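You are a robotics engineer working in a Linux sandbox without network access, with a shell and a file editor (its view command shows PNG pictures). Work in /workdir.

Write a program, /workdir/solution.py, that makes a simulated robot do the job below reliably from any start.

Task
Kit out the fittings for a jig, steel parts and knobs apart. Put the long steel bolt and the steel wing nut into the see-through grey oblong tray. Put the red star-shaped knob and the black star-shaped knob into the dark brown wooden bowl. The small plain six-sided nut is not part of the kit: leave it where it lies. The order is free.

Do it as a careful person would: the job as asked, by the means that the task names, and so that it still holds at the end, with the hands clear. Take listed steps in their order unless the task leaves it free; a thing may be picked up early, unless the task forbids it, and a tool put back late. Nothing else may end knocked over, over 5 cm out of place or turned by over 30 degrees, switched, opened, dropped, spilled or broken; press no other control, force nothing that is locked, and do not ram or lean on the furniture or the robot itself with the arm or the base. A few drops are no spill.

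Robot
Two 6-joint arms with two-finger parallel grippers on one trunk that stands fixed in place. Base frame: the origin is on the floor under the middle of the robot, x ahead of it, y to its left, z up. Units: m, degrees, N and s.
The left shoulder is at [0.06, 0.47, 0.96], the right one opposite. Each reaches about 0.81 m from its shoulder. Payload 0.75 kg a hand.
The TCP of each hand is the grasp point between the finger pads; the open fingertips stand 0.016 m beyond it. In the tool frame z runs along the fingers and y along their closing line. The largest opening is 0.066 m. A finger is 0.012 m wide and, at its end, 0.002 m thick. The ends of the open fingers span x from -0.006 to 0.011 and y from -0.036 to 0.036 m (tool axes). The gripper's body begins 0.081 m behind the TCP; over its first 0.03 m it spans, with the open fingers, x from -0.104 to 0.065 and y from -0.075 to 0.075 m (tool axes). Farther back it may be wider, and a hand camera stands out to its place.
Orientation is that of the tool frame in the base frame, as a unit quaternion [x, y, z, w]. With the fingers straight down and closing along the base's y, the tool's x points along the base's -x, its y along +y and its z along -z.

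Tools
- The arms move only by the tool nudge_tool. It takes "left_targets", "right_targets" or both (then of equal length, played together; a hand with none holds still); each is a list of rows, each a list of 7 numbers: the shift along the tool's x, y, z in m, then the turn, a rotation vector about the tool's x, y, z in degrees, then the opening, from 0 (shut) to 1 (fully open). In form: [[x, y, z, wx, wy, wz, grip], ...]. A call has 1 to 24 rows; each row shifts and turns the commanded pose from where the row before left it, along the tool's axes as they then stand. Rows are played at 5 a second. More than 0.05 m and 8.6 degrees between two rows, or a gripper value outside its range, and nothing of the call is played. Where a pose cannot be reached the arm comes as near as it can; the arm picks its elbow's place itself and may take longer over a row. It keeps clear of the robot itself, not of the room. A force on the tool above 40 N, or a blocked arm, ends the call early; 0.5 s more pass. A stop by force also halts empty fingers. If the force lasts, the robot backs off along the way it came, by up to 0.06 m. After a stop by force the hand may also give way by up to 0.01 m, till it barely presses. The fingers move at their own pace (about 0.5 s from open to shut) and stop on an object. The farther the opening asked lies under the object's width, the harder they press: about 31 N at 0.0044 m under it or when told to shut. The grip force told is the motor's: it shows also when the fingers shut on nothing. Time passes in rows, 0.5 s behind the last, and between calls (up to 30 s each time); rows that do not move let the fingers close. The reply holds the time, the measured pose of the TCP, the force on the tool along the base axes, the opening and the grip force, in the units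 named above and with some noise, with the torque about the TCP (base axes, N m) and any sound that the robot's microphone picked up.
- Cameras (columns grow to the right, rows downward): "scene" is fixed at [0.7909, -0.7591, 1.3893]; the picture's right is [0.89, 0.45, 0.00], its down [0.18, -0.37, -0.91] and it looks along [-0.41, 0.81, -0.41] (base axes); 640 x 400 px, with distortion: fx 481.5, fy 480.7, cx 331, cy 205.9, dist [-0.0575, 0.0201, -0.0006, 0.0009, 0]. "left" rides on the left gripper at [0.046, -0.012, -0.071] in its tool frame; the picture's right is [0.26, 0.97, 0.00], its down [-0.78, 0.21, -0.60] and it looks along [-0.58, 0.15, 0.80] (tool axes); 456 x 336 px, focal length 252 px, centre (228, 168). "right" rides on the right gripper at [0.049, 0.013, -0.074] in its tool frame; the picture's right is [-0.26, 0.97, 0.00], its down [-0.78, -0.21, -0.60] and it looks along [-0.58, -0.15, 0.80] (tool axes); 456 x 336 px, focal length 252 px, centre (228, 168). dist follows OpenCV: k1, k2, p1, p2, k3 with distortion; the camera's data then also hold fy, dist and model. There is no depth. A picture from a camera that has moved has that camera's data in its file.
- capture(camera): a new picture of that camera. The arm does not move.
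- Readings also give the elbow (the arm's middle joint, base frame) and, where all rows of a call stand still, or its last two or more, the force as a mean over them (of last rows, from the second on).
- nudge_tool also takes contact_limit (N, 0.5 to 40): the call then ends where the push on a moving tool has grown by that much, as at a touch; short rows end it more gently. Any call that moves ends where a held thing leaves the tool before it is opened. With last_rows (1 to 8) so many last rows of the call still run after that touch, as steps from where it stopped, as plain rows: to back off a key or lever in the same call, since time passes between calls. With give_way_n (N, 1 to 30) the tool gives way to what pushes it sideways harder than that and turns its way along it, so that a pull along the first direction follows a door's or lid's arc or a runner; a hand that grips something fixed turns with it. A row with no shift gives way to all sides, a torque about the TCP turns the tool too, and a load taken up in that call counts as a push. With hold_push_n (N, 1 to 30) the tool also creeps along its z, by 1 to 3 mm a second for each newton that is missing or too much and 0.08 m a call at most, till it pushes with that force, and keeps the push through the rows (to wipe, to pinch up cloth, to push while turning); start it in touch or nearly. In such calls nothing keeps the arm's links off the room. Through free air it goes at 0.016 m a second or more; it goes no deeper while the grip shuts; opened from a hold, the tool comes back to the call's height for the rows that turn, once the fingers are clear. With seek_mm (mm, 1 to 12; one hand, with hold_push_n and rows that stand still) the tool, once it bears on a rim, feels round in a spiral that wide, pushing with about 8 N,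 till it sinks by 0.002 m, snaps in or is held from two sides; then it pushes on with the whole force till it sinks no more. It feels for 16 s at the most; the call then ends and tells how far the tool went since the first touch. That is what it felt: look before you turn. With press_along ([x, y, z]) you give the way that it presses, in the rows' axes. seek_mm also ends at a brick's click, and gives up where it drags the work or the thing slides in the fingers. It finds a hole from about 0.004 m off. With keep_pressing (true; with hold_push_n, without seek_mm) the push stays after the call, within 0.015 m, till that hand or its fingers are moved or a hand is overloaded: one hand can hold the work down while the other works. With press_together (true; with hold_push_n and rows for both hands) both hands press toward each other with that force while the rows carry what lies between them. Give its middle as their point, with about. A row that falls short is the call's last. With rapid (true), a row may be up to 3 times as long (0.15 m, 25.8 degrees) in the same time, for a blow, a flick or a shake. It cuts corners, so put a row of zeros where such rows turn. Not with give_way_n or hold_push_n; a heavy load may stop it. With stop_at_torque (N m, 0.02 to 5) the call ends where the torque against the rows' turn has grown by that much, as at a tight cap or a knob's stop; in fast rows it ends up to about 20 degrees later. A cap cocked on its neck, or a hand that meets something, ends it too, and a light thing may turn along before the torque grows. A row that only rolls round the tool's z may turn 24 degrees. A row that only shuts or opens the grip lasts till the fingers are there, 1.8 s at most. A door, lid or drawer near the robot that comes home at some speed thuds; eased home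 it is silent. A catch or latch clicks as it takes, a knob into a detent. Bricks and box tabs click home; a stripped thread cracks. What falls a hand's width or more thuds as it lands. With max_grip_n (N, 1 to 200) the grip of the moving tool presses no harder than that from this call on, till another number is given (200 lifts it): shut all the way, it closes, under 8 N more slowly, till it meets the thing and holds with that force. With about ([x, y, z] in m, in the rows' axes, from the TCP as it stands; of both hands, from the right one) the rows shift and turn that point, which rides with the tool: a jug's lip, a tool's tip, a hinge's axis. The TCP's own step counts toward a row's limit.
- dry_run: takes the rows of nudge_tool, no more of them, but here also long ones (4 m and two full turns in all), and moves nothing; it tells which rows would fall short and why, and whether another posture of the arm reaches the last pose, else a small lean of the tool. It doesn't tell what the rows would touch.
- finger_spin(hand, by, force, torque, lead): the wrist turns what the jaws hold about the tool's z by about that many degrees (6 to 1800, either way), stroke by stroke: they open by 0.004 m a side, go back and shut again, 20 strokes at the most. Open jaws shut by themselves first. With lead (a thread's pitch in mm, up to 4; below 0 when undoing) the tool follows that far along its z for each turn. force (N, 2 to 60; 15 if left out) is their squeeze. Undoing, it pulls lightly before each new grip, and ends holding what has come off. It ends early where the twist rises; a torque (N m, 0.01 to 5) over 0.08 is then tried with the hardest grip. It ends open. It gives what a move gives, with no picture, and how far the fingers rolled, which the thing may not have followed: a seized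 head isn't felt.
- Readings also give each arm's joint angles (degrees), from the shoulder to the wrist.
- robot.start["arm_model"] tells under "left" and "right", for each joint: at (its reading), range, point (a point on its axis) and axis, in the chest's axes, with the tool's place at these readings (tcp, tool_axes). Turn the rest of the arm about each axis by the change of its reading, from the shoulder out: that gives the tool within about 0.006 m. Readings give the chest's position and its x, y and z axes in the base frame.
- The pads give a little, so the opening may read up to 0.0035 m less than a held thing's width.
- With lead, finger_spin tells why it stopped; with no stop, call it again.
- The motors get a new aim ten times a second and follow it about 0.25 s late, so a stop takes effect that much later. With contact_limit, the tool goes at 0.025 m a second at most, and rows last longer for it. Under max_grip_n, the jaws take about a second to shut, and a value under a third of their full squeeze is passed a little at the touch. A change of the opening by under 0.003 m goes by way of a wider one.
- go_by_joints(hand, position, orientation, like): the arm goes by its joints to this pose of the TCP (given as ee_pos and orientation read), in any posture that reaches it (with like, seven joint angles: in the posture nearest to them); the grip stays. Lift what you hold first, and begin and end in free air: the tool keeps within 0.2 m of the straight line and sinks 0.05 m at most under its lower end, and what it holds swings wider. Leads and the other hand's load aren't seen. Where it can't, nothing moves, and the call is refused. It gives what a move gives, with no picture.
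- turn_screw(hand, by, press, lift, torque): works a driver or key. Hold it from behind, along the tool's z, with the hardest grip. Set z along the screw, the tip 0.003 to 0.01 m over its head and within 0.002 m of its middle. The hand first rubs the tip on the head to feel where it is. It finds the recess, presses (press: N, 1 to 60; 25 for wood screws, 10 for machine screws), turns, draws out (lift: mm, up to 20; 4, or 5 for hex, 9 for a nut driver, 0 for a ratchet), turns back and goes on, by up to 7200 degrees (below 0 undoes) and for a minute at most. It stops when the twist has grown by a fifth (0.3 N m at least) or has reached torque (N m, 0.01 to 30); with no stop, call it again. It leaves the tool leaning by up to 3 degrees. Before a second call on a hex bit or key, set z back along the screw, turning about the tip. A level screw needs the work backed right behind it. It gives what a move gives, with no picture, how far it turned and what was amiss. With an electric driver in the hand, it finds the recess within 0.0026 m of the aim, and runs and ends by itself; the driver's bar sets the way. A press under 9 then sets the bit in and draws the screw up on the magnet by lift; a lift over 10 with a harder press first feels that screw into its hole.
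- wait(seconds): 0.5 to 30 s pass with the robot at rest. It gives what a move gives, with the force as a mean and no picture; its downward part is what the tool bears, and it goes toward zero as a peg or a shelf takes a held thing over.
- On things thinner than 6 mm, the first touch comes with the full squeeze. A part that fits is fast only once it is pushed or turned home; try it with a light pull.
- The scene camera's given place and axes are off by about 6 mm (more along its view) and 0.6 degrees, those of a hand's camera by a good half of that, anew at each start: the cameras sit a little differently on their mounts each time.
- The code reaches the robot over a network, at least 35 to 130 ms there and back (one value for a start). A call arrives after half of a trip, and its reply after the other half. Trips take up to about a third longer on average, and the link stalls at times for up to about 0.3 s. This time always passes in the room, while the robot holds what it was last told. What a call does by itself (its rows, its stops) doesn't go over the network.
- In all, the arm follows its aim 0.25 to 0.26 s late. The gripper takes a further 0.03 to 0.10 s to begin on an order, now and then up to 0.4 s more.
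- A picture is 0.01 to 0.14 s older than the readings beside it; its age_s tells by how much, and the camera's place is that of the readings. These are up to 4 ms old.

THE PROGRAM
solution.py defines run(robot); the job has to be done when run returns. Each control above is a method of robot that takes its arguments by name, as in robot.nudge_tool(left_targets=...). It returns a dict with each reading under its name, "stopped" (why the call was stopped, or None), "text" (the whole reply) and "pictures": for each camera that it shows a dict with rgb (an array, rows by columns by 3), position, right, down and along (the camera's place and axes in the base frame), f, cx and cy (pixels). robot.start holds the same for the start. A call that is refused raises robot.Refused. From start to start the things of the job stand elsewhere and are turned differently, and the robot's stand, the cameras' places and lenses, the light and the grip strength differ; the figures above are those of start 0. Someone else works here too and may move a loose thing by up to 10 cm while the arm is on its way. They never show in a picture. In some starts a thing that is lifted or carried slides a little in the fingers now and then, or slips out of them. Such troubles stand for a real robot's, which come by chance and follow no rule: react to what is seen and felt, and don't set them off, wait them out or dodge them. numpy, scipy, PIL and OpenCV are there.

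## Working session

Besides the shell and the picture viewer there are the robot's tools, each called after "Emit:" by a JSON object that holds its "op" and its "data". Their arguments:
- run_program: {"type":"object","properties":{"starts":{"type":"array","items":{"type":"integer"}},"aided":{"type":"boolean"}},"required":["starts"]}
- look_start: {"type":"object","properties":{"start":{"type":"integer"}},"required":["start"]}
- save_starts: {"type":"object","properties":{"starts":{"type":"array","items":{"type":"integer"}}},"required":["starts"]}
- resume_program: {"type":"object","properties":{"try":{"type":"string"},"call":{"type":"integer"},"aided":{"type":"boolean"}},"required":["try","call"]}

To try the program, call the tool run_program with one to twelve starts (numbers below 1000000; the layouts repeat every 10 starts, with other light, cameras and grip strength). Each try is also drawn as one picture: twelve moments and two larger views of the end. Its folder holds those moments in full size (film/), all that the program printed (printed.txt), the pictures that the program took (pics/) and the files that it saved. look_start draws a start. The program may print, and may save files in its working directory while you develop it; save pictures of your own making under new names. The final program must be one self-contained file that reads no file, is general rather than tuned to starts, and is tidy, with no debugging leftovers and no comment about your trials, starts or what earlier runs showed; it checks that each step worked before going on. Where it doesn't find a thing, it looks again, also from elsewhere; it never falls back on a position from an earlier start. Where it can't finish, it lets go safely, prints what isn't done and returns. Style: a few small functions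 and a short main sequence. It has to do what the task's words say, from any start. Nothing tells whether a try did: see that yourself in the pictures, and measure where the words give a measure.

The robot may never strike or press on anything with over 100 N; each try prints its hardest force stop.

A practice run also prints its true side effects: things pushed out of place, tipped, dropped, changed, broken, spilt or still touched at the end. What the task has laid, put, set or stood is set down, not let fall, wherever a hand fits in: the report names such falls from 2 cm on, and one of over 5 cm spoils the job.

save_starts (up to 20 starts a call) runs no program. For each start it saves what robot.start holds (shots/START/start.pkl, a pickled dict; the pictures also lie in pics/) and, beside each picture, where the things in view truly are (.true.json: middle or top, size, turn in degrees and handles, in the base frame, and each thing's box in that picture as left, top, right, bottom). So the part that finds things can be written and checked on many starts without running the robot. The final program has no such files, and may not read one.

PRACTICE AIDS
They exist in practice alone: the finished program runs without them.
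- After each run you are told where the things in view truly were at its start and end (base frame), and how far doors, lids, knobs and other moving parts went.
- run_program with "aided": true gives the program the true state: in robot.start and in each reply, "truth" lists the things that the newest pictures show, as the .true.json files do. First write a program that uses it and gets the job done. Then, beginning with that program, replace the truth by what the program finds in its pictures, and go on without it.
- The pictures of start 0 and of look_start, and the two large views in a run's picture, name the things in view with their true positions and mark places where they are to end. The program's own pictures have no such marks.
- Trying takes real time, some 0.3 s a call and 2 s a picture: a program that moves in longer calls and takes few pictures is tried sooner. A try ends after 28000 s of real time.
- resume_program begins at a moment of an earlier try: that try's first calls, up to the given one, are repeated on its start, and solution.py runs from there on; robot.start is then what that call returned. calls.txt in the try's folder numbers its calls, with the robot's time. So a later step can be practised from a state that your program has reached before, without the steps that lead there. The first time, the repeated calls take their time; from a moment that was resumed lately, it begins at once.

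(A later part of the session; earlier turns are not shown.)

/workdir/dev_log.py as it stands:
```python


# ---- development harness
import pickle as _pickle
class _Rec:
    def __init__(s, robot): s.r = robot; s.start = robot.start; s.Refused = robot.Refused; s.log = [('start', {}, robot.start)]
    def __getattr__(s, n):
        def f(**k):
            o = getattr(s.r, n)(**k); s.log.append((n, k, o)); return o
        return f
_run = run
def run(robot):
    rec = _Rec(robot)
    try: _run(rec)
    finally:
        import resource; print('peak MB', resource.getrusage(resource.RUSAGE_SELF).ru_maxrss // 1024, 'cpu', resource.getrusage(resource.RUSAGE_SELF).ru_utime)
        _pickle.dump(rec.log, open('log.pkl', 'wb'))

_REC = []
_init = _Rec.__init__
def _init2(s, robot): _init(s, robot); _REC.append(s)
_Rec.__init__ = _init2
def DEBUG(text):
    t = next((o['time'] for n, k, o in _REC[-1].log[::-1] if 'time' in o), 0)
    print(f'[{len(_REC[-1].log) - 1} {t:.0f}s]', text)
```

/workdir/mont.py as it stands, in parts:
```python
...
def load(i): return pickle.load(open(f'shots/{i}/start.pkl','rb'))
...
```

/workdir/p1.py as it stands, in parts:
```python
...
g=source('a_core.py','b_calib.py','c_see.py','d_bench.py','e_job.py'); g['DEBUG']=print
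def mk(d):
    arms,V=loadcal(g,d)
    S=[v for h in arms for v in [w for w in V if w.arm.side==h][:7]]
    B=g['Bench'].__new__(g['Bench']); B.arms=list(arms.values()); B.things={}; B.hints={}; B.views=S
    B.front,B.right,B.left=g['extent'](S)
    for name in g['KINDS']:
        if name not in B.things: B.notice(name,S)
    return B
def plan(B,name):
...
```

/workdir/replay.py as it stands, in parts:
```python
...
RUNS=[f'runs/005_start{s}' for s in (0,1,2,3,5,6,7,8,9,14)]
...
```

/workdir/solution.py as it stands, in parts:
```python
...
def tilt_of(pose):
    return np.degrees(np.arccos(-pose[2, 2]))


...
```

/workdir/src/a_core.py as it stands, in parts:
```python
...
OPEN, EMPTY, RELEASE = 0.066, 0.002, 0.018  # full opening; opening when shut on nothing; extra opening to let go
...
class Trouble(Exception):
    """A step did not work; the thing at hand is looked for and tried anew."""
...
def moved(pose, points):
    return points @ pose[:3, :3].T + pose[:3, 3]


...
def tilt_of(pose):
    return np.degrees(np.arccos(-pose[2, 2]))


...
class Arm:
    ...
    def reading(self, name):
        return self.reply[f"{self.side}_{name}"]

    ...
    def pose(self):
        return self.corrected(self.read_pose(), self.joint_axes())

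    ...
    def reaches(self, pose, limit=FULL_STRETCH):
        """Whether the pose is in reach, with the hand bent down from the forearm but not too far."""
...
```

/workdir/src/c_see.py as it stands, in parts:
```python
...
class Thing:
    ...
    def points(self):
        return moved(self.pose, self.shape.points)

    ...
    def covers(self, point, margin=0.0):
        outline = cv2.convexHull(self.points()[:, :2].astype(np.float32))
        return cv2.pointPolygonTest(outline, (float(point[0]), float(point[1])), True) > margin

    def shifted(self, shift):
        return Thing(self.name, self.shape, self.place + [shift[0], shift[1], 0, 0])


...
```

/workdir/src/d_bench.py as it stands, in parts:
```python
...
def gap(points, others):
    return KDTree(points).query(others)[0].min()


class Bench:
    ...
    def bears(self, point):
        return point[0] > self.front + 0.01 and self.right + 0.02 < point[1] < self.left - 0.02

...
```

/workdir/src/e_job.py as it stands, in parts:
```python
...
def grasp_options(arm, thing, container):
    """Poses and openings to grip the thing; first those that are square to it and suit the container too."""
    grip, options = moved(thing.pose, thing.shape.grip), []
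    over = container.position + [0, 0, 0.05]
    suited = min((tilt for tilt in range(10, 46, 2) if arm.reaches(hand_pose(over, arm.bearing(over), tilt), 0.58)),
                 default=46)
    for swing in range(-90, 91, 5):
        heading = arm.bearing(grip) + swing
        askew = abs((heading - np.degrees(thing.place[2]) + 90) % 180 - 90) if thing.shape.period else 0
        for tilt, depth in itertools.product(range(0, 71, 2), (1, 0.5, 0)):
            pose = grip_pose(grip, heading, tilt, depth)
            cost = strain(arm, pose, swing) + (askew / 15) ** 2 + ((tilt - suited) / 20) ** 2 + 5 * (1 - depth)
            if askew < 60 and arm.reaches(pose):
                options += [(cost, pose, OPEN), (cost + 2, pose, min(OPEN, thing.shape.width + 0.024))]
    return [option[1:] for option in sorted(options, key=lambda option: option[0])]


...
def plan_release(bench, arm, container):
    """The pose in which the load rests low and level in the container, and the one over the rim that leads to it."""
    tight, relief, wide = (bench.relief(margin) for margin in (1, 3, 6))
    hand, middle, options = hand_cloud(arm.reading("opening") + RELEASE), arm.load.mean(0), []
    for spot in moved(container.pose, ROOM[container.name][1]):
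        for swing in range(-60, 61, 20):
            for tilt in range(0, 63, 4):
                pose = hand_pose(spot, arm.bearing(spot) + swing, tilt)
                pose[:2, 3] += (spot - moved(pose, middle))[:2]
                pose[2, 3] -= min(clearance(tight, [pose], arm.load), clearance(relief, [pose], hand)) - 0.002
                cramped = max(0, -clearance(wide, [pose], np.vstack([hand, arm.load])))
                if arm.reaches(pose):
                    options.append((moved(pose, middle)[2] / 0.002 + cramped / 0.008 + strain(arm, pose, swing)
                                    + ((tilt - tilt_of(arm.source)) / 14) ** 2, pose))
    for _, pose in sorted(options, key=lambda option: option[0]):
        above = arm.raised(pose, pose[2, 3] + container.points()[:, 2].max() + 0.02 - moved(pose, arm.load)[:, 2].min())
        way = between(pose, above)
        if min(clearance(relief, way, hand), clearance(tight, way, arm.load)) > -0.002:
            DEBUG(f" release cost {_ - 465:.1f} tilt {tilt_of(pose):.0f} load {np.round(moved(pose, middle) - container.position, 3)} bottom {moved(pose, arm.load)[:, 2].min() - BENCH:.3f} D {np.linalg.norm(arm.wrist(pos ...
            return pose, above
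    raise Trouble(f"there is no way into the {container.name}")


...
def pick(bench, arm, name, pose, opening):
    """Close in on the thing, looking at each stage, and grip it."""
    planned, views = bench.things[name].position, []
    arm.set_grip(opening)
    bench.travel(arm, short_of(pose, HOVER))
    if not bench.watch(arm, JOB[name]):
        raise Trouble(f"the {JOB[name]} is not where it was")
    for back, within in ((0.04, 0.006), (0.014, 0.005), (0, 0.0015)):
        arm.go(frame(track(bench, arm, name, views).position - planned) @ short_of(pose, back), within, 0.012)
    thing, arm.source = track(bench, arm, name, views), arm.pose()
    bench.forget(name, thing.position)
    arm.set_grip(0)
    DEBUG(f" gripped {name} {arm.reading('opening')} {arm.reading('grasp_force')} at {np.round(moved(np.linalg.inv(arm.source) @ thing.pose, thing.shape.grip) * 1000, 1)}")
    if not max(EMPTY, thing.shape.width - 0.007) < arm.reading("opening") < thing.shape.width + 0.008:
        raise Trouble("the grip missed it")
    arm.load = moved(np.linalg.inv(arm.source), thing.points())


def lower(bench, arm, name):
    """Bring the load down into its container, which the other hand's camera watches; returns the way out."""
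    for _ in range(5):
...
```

```bash
cd /workdir && ls shots; cat lst.py; cat replay.py | head -60; head -30 p2.py p3.py p4.py p5.py | cut -c1-200
```

```text
0
1
10
11
12
13
14
15
16
17
18
19
2
3
4
5
6
7
8
9
import pickle,json
def load(i): return pickle.load(open(f'shots/{i}/start.pkl','rb'))
for i in range(20):
    s=load(i); p=s['pictures']['scene']
    print(i,p['position'],p['along'],p['f'],s['left_ee_pos'],s['right_ee_pos'])
    if i<12:
      d={}
      for c in ('scene','left','right'):
        for t in json.load(open(f'shots/{i}/pics/000_{c}.true.json'))['things']:
            t.pop('box',0); d[str(t)]=t
      for t in d.values(): print('    ',*[v for k,v in t.items() if k!='tilt'])
import pickle,sys,time,glob
import numpy as np
np.set_printoptions(suppress=True,precision=2,linewidth=170)
def source(*files):
    g={}; exec(compile('\n'.join(open('src/'+f).read() for f in files),'src','exec'),g); return g
class Fake:
    def __init__(s,start): s.start=start
    def capture(s,camera): return s.next
def load(g,d):
    L=pickle.load(open(d+'/log.pkl','rb')); rb=Fake(L[0][2])
    arms={h:g['Arm'](rb,h) for h in('right','left')}; V=[]; T={}
    for i,(n,k,o) in enumerate(L[1:]):
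        if 'left_ee_pos' in o:
            for a in arms.values(): a.reply=o
        if n=='capture' and k['camera']!='scene':
            rb.next=o; v=g['View'](arms[k['camera']],*([arms['left' if k['camera']=='right' else 'right']] if len(V)>=16 and arms['left'].tips is not None else [])); v.truth=[t for t in o.get('truth',[]) if 'size' in t]; v.call=i+1; V.append(v)
    return arms,V
RUNS=[f'runs/005_start{s}' for s in (0,1,2,3,5,6,7,8,9,14)]
def loadcal(g,d):
    arms,V=load(g,d)
    for h,(e,t,b) in pickle.load(open(d+'/cal.pkl','rb')).items(): arms[h].errors,arms[h].tips,arms[h].bench_colour=e,t,b
    return load2(g,d,arms)
def load2(g,d,arms):
    L=pickle.load(open(d+'/log.pkl','rb')); rb=arms['left'].robot; V=[]
    for i,(n,k,o) in enumerate(L[1:]):
        if 'left_ee_pos' in o:
            for a in arms.values(): a.reply=o
        if n=='capture' and k['camera']!='scene':
            rb.next=o; v=g['View'](arms[k['camera']],*([arms['left' if k['camera']=='right' else 'right']] if len(V)>=16 and arms['left'].tips is not None else [])); v.truth=[t for t in o.get('truth',[]) if 'size' in t]; v.call=i+1; V.append(v)
    return arms,V
==> p2.py <==
from p1 import *
B=mk('runs/005_start2'); th=B.things['black knob']; arm=B.arms[1]
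print(arm.errors*1000, arm.shoulder, arm.model['range'])
hp,fr,cl,be,hc=[g[k] for k in('hand_pose','frame','clearance','between','hand_cloud')]
grip=g['moved'](th.pose,th.shape.grip); relief=B.relief(3,without=th.name)
for tilt in range(54,76,2):
    pose=hp(grip,arm.bearing(grip),tilt)@fr((-.003,0,-.008))
    w1=be(pose,pose@fr((0,0,-.09)),8); w2=be(pose,arm.raised(pose,pose[2,3]+.07),5)
    w=arm.wrist(pose); s=np.linalg.norm(w); out=np.linalg.norm(w[:2]); slope=np.arctan2(w[2],out)-np.arccos(min(1,s/.606))
    print(tilt,'D %.3f'%s,'under %.2f'%(np.r_[np.sin(slope)*w[:2]/out,-np.cos(slope)]@pose[:3,2]),arm.reaches(pose),all(map(arm.reaches,w1)),all(map(arm.reaches,w2)),'%.4f %.4f'%(cl(relief,w1,hc(.066,

==> p3.py <==
from p1 import *
d='runs/005_start2'
B=mk(d); arm=B.arms[1]
L=pickle.load(open(d+'/log.pkl','rb'))
for i,(n,k,o) in enumerate(L[1:]):
    if 'left_ee_pos' in o and o['left_ee_pos'][0]>.68:
        arm.reply=o; p=arm.pose(); r=arm.read_pose()
        print(i+1,n,'read',np.round(r[:3,3]*1000),'tilt %.0f'%g['tilt_of'](r),'corr',np.round(p[:3,3]*1000),'tilt %.0f'%g['tilt_of'](p),'D %.3f Dread %.3f'%(np.linalg.norm(arm.wrist(p)),np.linalg.norm
arms,V=loadcal(g,d); th=B.things['black knob']
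for v in V:
    if v.shows(th.position):
        t=g['settle'](th,[v],.004); print(v.call,v.arm.side,np.round(v.camera[:3,3],3),np.round(t.position*1000),'%.2f/%.2f'%(t.score,t.seen))

==> p4.py <==
from p1 import *
g['DEBUG']=lambda t:0
for d in RUNS[int(sys.argv[1])::2]:
    B=mk(d); T={}
    for v in B.views[::-1]:
        for t in v.truth: T[t['name']+str(round(t['centre'][0],1) if 'knob' in t['name'] else '')]=t
    o=[]
    for n,th in B.things.items():
        c=g['moved'](th.pose,(th.shape.points.min(0)+th.shape.points.max(0))/2)
        t=min(T.values(),key=lambda t:np.linalg.norm(c[:2]-t['centre'][:2]))
        a=B.arms[int(n in('bowl','red knob','black knob'))]
        de=np.linalg.norm((c-a.shoulder-a.errors[12:])[:2]); dt=np.linalg.norm((t['centre']-a.shoulder)[:2])
        o.append('%s %.0f%+.0f'%(n[:5],dt*1000,(de-dt)*1000))
    print(d[8:],' '.join(o),[np.round(np.r_[np.degrees(a.errors[:6]),a.errors[12:]*1000],1).tolist() for a in B.arms])

==> p5.py <==
from p1 import *
from scipy.optimize import least_squares
g['DEBUG']=lambda t:0
Arm,frame,hinge,moved=g['Arm'],g['frame'],g['hinge'],g['moved']
def make(variant):
    def corrected(self,read_pose,axes):
        e=self.errors; chain=frame(e[12:15])
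        for k,((axis,point),offset) in enumerate(zip(axes,e)):
            if variant=='C' and k>=3: point=read_pose[:3,3]
            chain=chain@hinge(axis,point,offset)
        return chain@read_pose@frame(e[15:18])
    return corrected
VAR={'A':([1,1,1,3,3,3],1e-6,None),'B':([1,1,1,3,3,3],.012,None),'Bp':([1,1,1,3,3,3],.012,.005),'C':([1,1,1,3,3,3],1e-6,None),'D':([2,2,3,3,3,3],1e-6,None),'Dp':([2,2,3,3,3,3],1e-6,.005)}
def fit(arms,views,matches,sp,prior,scale=.7):
    def spots_(ms):
        s=np.concatenate([np.vstack([b.project(a.ground(h))-t,a.project(b.ground(t))-h]) for a,b,h,t in ms]).ravel()
        return np.sign(s)*scale*np.sqrt(np.log1p((s/scale)**2))
    def misfit(x):
        for arm,p in zip(arms,x.reshape(2,-1)): arm.errors=p*sp
        for v in views: v.update()
        firsts=[next(v for v in views if v.arm is a) for a in arms]
        tips=[v.project(moved(v.tool,g['TIP_CORNERS']))-v.arm.tips for v in firsts]
        pr=[np.mean([(v.tool-v.read_pose)[:3,3] for v in views if v.arm is a],0)/prior for a in arms] if prior else []
        return np.r_[spots_(matches),3*np.ravel(tips),x,np.ravel(pr)]
    x=np.concatenate([np.r_[a.e0/sp[:15],0,0,0] for a in arms])
    r=least_squares(misfit,x,max_nfev=15,ftol=1e-5); misfit(r.x); return r.cost,spots_
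for d in RUNS[int(sys.argv[1])::2]:
    arms,V=loadcal(g,d); arms=list(arms.values())
    S=[v for a in arms for v in [w for w in V if w.arm is a][:7]]
    B=g['Bench'].__new__(g['Bench']); B.arms=arms; B.things={}; B.hints={}; B.front,B.right,B.left=g['extent'](S)
```

```bash
cd /workdir && cat > p7.py <<'E'
from p1 import *
import collections
g['DEBUG']=lambda t:0
rng=np.random.default_rng(int(sys.argv[1]))
Thing=g['Thing']; gap=g['gap']
import p1; p1.print=lambda *a,**k:0
out=[]
for d in RUNS[int(sys.argv[1])::2]:
    B=mk(d); T0=dict(B.things)
    print('==',d,{n:np.round(t.place[:2],2).tolist() for n,t in T0.items()},flush=True)
    for trial in range(int(sys.argv[2])):
        T=dict(T0)
        for n in rng.permutation(list(T)):
            for _ in range(50):
                r=(0.04 if n in g['ROOM'] else 0.08)*np.sqrt(rng.random()); a=rng.random()*6.283
                t=Thing(n,T0[n].shape,T0[n].place+[r*np.cos(a),r*np.sin(a),rng.random()*6.283,0])
                if not B.bears(t.position) or t.points()[:,0].min()<B.front+.02 or t.position[0]>0.80: continue
                if all(not o.covers(t.position) and not t.covers(o.position) and gap(o.points()[:,:2],t.points()[:,:2])>0.025 for m,o in T.items() if m!=n): T[n]=t; break
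        B.things=dict(T); todo=list(g['JOB']); fails={}
        for name in 2*todo:
            if name not in todo: continue
            th=B.things[name]
            try: plan(B,name); todo=[x for x in todo if x!=name]; fails.pop(name,0)
            except g['Trouble'] as t:
                fails[name]=str(t); B.things[name]=th
                for a in B.arms: a.load=None
        for name,why in fails.items():
            th=T[name]; co=T[g['JOB'][name]]
            near=sorted((round(gap(o.points()[:,:2],th.points()[:,:2]),3),m) for m,o in T.items() if m!=name)[0]
            print('  FAIL',name,why,np.round(th.place[:3],2),'dist',[round(np.linalg.norm((th.position-a.shoulder)[:2]),3) for a in B.arms],'cont',np.round(co.place[:2],2),[round(np.linalg.norm((co.position-a.shoulder)[:2]),3) for a in B.arms],near,flush=True)
        out.append((d,{n:t.place for n,t in T.items()},fails))
print(sum(bool(f) for _,_,f in out),'of',len(out))
pickle.dump(out,open(f'mc{sys.argv[1]}.pkl','wb'))
E
(timeout 560 python3 p7.py 0 10 > o0.txt 2>&1 & timeout 560 python3 p7.py 1 10 > o1.txt 2>&1; wait); cat o0.txt o1.txt | sed 's/np.float64//g'
```

```text
== runs/005_start0 {'tray': [0.59, -0.16], 'bowl': [0.52, 0.06], 'red knob': [0.46, 0.2], 'black knob': [0.73, 0.21], 'nut': [0.74, -0.06], 'bolt': [0.49, -0.33], 'wing nut': [0.58, -0.27]}
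== runs/005_start2 {'tray': [0.51, -0.15], 'bowl': [0.7, 0.09], 'red knob': [0.57, 0.23], 'black knob': [0.8, 0.24], 'bolt': [0.69, -0.31], 'wing nut': [0.76, -0.2]}
  FAIL wing nut neither hand can get at it [ 0.8  -0.18  6.21] dist [(0.793), (0.982)] cont [ 0.48 -0.13] [(0.543), (0.729)] ((0.149), 'bolt')
  FAIL wing nut neither hand can get at it [ 0.79 -0.16  4.  ] dist [(0.79), (0.964)] cont [ 0.53 -0.12] [(0.582), (0.756)] ((0.096), 'bolt')
  FAIL wing nut neither hand can get at it [ 0.79 -0.17  3.22] dist [(0.784), (0.971)] cont [ 0.53 -0.16] [(0.563), (0.783)] ((0.14), 'tray')
== runs/005_start5 {'tray': [0.52, -0.08], 'bowl': [0.49, 0.07], 'red knob': [0.56, 0.29], 'black knob': [0.64, 0.29], 'nut': [0.66, -0.0], 'wing nut': [0.55, -0.3], 'bolt': [0.47, -0.33]}
== runs/005_start7 {'tray': [0.44, -0.05], 'bowl': [0.5, 0.14], 'red knob': [0.51, 0.36], 'black knob': [0.74, 0.24], 'wing nut': [0.6, -0.17], 'nut': [0.74, 0.06], 'bolt': [0.46, -0.3]}
src:111: RuntimeWarning: invalid value encountered in arccos
== runs/005_start9 {'tray': [0.53, -0.2], 'bowl': [0.44, -0.01], 'red knob': [0.46, 0.19], 'black knob': [0.62, 0.2], 'nut': [0.74, -0.1], 'bolt': [0.62, -0.4], 'wing nut': [0.53, -0.38]}
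3 of 50
== runs/005_start1 {'tray': [0.45, -0.0], 'bowl': [0.45, 0.2], 'red knob': [0.46, 0.32], 'black knob': [0.63, 0.32], 'wing nut': [0.61, -0.06], 'nut': [0.74, 0.07]}
Traceback (most recent call last):
  File "/workdir/p7.py", line 22, in <module>
    th=B.things[name]
       ~~~~~~~~^^^^^^
KeyError: 'bolt'
```

```bash
cd /workdir && python3 - <<'E'
import re
p='src/a_core.py'; s=open(p).read()
s=s.replace("return np.degrees(np.arccos(-pose[2, 2]))","return np.degrees(np.arctan2(np.linalg.norm(pose[:2, 2]), -pose[2, 2]))")
open(p,'w').write(s)
p='p7.py'; s=open(p).read()
s=s.replace("B=mk(d); T0=dict(B.things)","B=mk(d); T0=dict(B.things)\n    if 'bolt' not in T0: T0['bolt']=Thing('bolt',g['KINDS']['bolt'][1][0],(.56,-.307,1.5,0))")
s=s.replace("RUNS[int(sys.argv[1])::2]","[RUNS[int(k)] for k in sys.argv[3]]")
open(p,'w').write(s)
E
(timeout 570 python3 p7.py 2 14 135 > o0.txt 2>&1 & timeout 570 python3 p7.py 3 14 792 > o1.txt 2>&1; wait); cat o0.txt o1.txt | sed 's/np.float64//g'
```

```text
== runs/005_start1 {'tray': [0.45, -0.0], 'bowl': [0.45, 0.2], 'red knob': [0.46, 0.32], 'black knob': [0.63, 0.32], 'wing nut': [0.61, -0.06], 'nut': [0.74, 0.07], 'bolt': [0.56, -0.31]}
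== runs/005_start3 {'tray': [0.56, -0.06], 'bowl': [0.51, 0.13], 'red knob': [0.52, 0.28], 'black knob': [0.69, 0.2], 'nut': [0.74, 0.05], 'bolt': [0.54, -0.24], 'wing nut': [0.62, -0.18]}
== runs/005_start6 {'tray': [0.4, -0.15], 'bowl': [0.38, 0.04], 'red knob': [0.37, 0.22], 'black knob': [0.48, 0.15], 'nut': [0.56, -0.05], 'wing nut': [0.57, -0.24], 'bolt': [0.37, -0.29]}
0 of 42
== runs/005_start8 {'tray': [0.4, -0.12], 'bowl': [0.53, 0.09], 'red knob': [0.37, 0.22], 'black knob': [0.62, 0.28], 'nut': [0.67, -0.0], 'wing nut': [0.42, -0.28], 'bolt': [0.48, -0.35]}
== runs/005_start14 {'tray': [0.44, -0.26], 'bowl': [0.4, -0.04], 'red knob': [0.37, 0.18], 'black knob': [0.5, 0.17], 'nut': [0.6, -0.11], 'wing nut': [0.6, -0.26], 'bolt': [0.4, -0.4]}
== runs/005_start2 {'tray': [0.51, -0.15], 'bowl': [0.7, 0.09], 'red knob': [0.57, 0.23], 'black knob': [0.8, 0.24], 'bolt': [0.69, -0.31], 'wing nut': [0.76, -0.2]}
  FAIL wing nut neither hand can get at it [ 0.79 -0.15  4.27] dist [(0.8), (0.96)] cont [ 0.49 -0.14] [(0.541), (0.746)] ((0.158), 'bolt')
  FAIL wing nut neither hand can get at it [ 0.74 -0.15  5.11] dist [(0.754), (0.919)] cont [ 0.5  -0.12] [(0.561), (0.734)] ((0.115), 'bowl')
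  FAIL wing nut neither hand can get at it [ 0.79 -0.13  6.65] dist [(0.802), (0.947)] cont [ 0.49 -0.18] [(0.517), (0.778)] ((0.15), 'bolt')
  FAIL black knob there is no way into the bowl [0.78 0.23 5.07] dist [(1.0), (0.756)] cont [0.73 0.07] [(0.864), (0.784)] ((0.068), 'bowl')
4 of 42
```

```bash
cd /workdir && cat > p8.py <<'E'
from p1 import *
Thing=g['Thing']
B=mk('runs/005_start2'); T0=dict(B.things)
arm=B.arms[1]
b=T0['bowl']; u=b.position-arm.shoulder-arm.errors[12:]; u[2]=0; d0=np.linalg.norm(u); print('bowl d0',d0)
for d in (.75,.76,.77,.78,.79,.80,.81):
    B.things=dict(T0); B.things['bowl']=b.shifted(u/d0*(d-d0)); print('bowl',d,np.linalg.norm(B.things['bowl'].position-arm.shoulder))
    for name in ('red knob','black knob'):
        try: plan(B,name)
        except g['Trouble'] as t: print('TROUBLE',name,t)
        for a in B.arms: a.load=None
E
python3 p8.py | grep -v "cand\|times\| grasp"
```

```text
bowl d0 0.7533657865869435
bowl 0.75 0.7446087694379656
 release cost 20.7 tilt 56 load [-0.01  0.02  0.04] bottom 0.022 D 0.578 back 0.008 wide -0.001
 release cost 26.0 tilt 60 load [-0.04 -0.01  0.04] bottom 0.028 D 0.572 back 0.000 wide -0.000
bowl 0.76 0.7546009169113169
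 release cost 21.9 tilt 60 load [-0.02  0.01  0.04] bottom 0.023 D 0.574 back 0.003 wide -0.000
 release cost 29.8 tilt 60 load [0.   0.04 0.05] bottom 0.030 D 0.590 back 0.017 wide 0.000
bowl 0.77 0.7645932697080712
 release cost 23.7 tilt 60 load [-0.01  0.02  0.04] bottom 0.023 D 0.586 back 0.017 wide -0.000
 release cost 29.3 tilt 60 load [-0.04 -0.01  0.04] bottom 0.028 D 0.591 back 0.020 wide -0.000
bowl 0.78 0.7745858198820569
 release cost 25.8 tilt 60 load [-0.02  0.01  0.04] bottom 0.023 D 0.594 back 0.023 wide -0.000
 release cost 40.4 tilt 60 load [-0.03  0.02  0.07] bottom 0.052 D 0.597 back 0.020 wide 0.024
bowl 0.79 0.784578559891766
 release cost 28.7 tilt 60 load [-0.02  0.02  0.04] bottom 0.026 D 0.598 back 0.028 wide -0.000
TROUBLE black knob there is no way into the bowl
bowl 0.8 0.7945714825749262
TROUBLE red knob there is no way into the bowl
TROUBLE black knob there is no way into the bowl
bowl 0.81 0.8045645811249681
TROUBLE red knob neither hand can get at it
TROUBLE black knob neither hand can get at it
```

```bash
cd /workdir && python3 - <<'E'
p='src/e_job.py'; s=open(p).read()
s=s.replace("for tilt in range(0, 63, 4):","for tilt in range(0, 77, 4):")
s=s.replace("if askew < 60 and arm.reaches(pose):","if (askew < 60 or thing.shape.radius < 0.4 * OPEN) and arm.reaches(pose):")
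s=s.replace('''    if not max(EMPTY, thing.shape.width - 0.007) < arm.reading("opening") < thing.shape.width + 0.008:
        raise Trouble("the grip missed it")
    arm.load = moved(np.linalg.inv(arm.source), thing.points())
''','''    load = moved(np.linalg.inv(arm.source), thing.points())
    if not max(EMPTY, thing.shape.width - 0.007) < arm.reading("opening") < np.ptp(load[:, 1]) + 0.005:
        raise Trouble("the grip missed it")
    arm.load = load
''')
open(p,'w').write(s)
E
python3 - <<'E'
import sys; sys.path.insert(0,'/workdir')
import os; os.chdir('/workdir')
from p1 import *
for n,(l,sh) in g['KINDS'].items(): print(n,[round(s.radius,4) for s in sh])
E
python3 p8.py | grep -v "cand\|times\| grasp"
```

```text
tray [np.float64(0.103)]
bowl [np.float64(0.073)]
red knob [np.float64(0.023), np.float64(0.0306)]
black knob [np.float64(0.023), np.float64(0.0306)]
bolt [np.float64(0.0353)]
wing nut [np.float64(0.019), np.float64(0.0213)]
nut [np.float64(0.009)]
bowl d0 0.7533657865869435
bowl 0.75 0.7446087694379656
 release cost 20.7 tilt 56 load [-0.01  0.02  0.04] bottom 0.022 D 0.578 back 0.008 wide -0.001
 release cost 25.7 tilt 68 load [-0.02 -0.02  0.05] bottom 0.033 D 0.568 back 0.000 wide 0.001
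bowl 0.76 0.7546009169113169
 release cost 21.9 tilt 60 load [-0.02  0.01  0.04] bottom 0.023 D 0.574 back 0.003 wide -0.000
 release cost 26.6 tilt 68 load [0.   0.04 0.05] bottom 0.034 D 0.569 back 0.000 wide 0.002
bowl 0.77 0.7645932697080712
 release cost 23.7 tilt 60 load [-0.01  0.02  0.04] bottom 0.023 D 0.586 back 0.017 wide -0.000
 release cost 26.4 tilt 68 load [-0.04 -0.01  0.05] bottom 0.033 D 0.571 back 0.000 wide 0.001
bowl 0.78 0.7745858198820569
 release cost 25.1 tilt 64 load [-0.02  0.01  0.04] bottom 0.025 D 0.584 back 0.011 wide 0.001
 release cost 29.0 tilt 72 load [-0.03 -0.02  0.05] bottom 0.035 D 0.586 back 0.011 wide 0.002
bowl 0.79 0.784578559891766
 release cost 27.2 tilt 64 load [-0.03  0.01  0.04] bottom 0.026 D 0.587 back 0.014 wide 0.001
 release cost 28.4 tilt 72 load [-0.03  0.    0.05] bottom 0.037 D 0.582 back 0.006 wide 0.004
bowl 0.8 0.7945714825749262
 release cost 28.9 tilt 68 load [-0.02  0.02  0.05] bottom 0.028 D 0.588 back 0.014 wide 0.001
 release cost 29.8 tilt 72 load [-0.02  0.02  0.05] bottom 0.037 D 0.590 back 0.014 wide 0.004
bowl 0.81 0.8045645811249681
TROUBLE red knob neither hand can get at it
TROUBLE black knob neither hand can get at it
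```

```bash
cd /workdir && python3 - <<'E'
p='src/e_job.py'; s=open(p).read()
s=s.replace("+ ((tilt - tilt_of(arm.source)) / 14) ** 2, pose))","+ ((tilt - tilt_of(arm.source)) / 14) ** 2 + max(0, tilt - 60) / 2, pose))")
open(p,'w').write(s)
E
python3 p8.py | grep -v "cand\|times\| grasp"; cat dev_shift.py dev_drop.py
cat > dev_across.py <<'E'

_go = grasp_options
def grasp_options(arm, thing, container):
    opts = _go(arm, thing, container)
    if thing.name != "wing nut": return opts
    def ask(p): return abs((np.degrees(np.arctan2(-p[0, 1], p[1, 1])) - np.degrees(thing.place[2]) + 90) % 180 - 90)
    want = 62 + (int(arm.robot.start['pictures']['scene']['f'] * 10) % 28)
    DEBUG(f' want askew {want}')
    return sorted(opts, key=lambda o: abs(ask(o[0]) - want) // 5 + abs(tilt_of(o[0]) - 56) // 5)
E
cat src/*.py dev_log.py dev_across.py > solution.py; python3 -c "import solution"
```

```text
bowl d0 0.7533657865869435
bowl 0.75 0.7446087694379656
 release cost 20.7 tilt 56 load [-0.01  0.02  0.04] bottom 0.022 D 0.578 back 0.008 wide -0.001
 release cost 26.0 tilt 60 load [-0.04 -0.01  0.04] bottom 0.028 D 0.572 back 0.000 wide -0.000
bowl 0.76 0.7546009169113169
 release cost 21.9 tilt 60 load [-0.02  0.01  0.04] bottom 0.023 D 0.574 back 0.003 wide -0.000
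 release cost 29.4 tilt 64 load [0.   0.04 0.05] bottom 0.032 D 0.579 back 0.006 wide 0.001
bowl 0.77 0.7645932697080712
 release cost 23.7 tilt 60 load [-0.01  0.02  0.04] bottom 0.023 D 0.586 back 0.017 wide -0.000
 release cost 29.1 tilt 64 load [-0.04 -0.01  0.05] bottom 0.031 D 0.581 back 0.008 wide 0.001
bowl 0.78 0.7745858198820569
 release cost 25.8 tilt 60 load [-0.02  0.01  0.04] bottom 0.023 D 0.594 back 0.023 wide -0.000
 release cost 33.2 tilt 68 load [0.   0.04 0.05] bottom 0.034 D 0.589 back 0.014 wide 0.002
bowl 0.79 0.784578559891766
 release cost 28.7 tilt 60 load [-0.02  0.02  0.04] bottom 0.026 D 0.598 back 0.028 wide -0.000
 release cost 34.4 tilt 72 load [-0.02  0.02  0.05] bottom 0.037 D 0.582 back 0.006 wide 0.004
bowl 0.8 0.7945714825749262
 release cost 31.8 tilt 64 load [-0.02  0.02  0.04] bottom 0.026 D 0.597 back 0.026 wide 0.001
 release cost 35.8 tilt 72 load [-0.02  0.02  0.05] bottom 0.037 D 0.590 back 0.014 wide 0.004
bowl 0.81 0.8045645811249681
TROUBLE red knob neither hand can get at it
TROUBLE black knob neither hand can get at it

# ---- development: put the belief about a container off, as if it had been moved
_lower, _transfer = lower, transfer
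_S = {'n': 0}
def _off(bench, name):
    rng = np.random.default_rng(int(bench.left * 1e4) + _S['n']); a, d = rng.uniform(0, 6.28), rng.uniform(0.02, 0.09)
    shift = d * np.array([np.cos(a), np.sin(a)])
    for key in [JOB[name]] + [k for k in JOB if JOB[k] == JOB[name] and bench.is_placed(k)]:
        bench.things[key] = bench.things[key].shifted(shift)
    DEBUG(f"SHIFTED {JOB[name]} by {np.round(shift, 3)}")
def _l(bench, arm, name):
    _S['n'] += 1; _off(bench, name)
    return _lower(bench, arm, name)
lower = _l

# ---- development: drop each thing once while it is carried
_get = _Rec.__getattr__
_D = {'n': 0, 'grips': 0, 'held': False, 'rng': None}
def _dropping(s, n):
    f = _get(s, n)
    if n != 'nudge_tool': return f
    def g(**k):
        key = next(iter(k)); rows = k[key]; side = key[:-8]
        last = next(o for _, _, o in s.log[::-1] if 'left_opening' in o)
        if _D['rng'] is None: _D['rng'] = np.random.default_rng(int(abs(s.start['left_ee_pos'][0] * 1e4 + s.start['right_ee_pos'][1] * 1e4)) + SEED)
        moving = np.abs(np.array(rows)[:, :6]).max() > 0
        if rows[0][6] == 0 and not moving:
            _D['grips'] += 1; _D['n'] = 0
            _D['drop'] = not _D.get('dropped'); _D['dropped'] = False; _D['when'] = _D['rng'].choice([1, 2, 2]); _D['share'] = _D['rng'].uniform(.3, .9)
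        if rows[0][6] == 0 and moving and len(rows) > 4 and last[side + '_opening'] > 0.003:
            _D['n'] += 1
            if _D['drop'] and _D['n'] == _D['when']:
                _D['drop'] = False; _D['dropped'] = True
                cut = max(1, int(len(rows) * _D['share']))
                rr = rows[:cut] + [[0] * 6 + [0.6]] * 3 + [[0] * 6 + [0]] * 4
                o = f(**{key: rr[:24]})
                DEBUG(f"DROPPED at {o[side + '_ee_pos']} {o['stopped']} {o.get('sound')}")
                if o['stopped']: o = f(**{key: [[0] * 6 + [0.6]] * 3 + [[0] * 6 + [0]] * 4})
                return o
        return f(**k)
    return g
_Rec.__getattr__ = _dropping
SEED = 0
```

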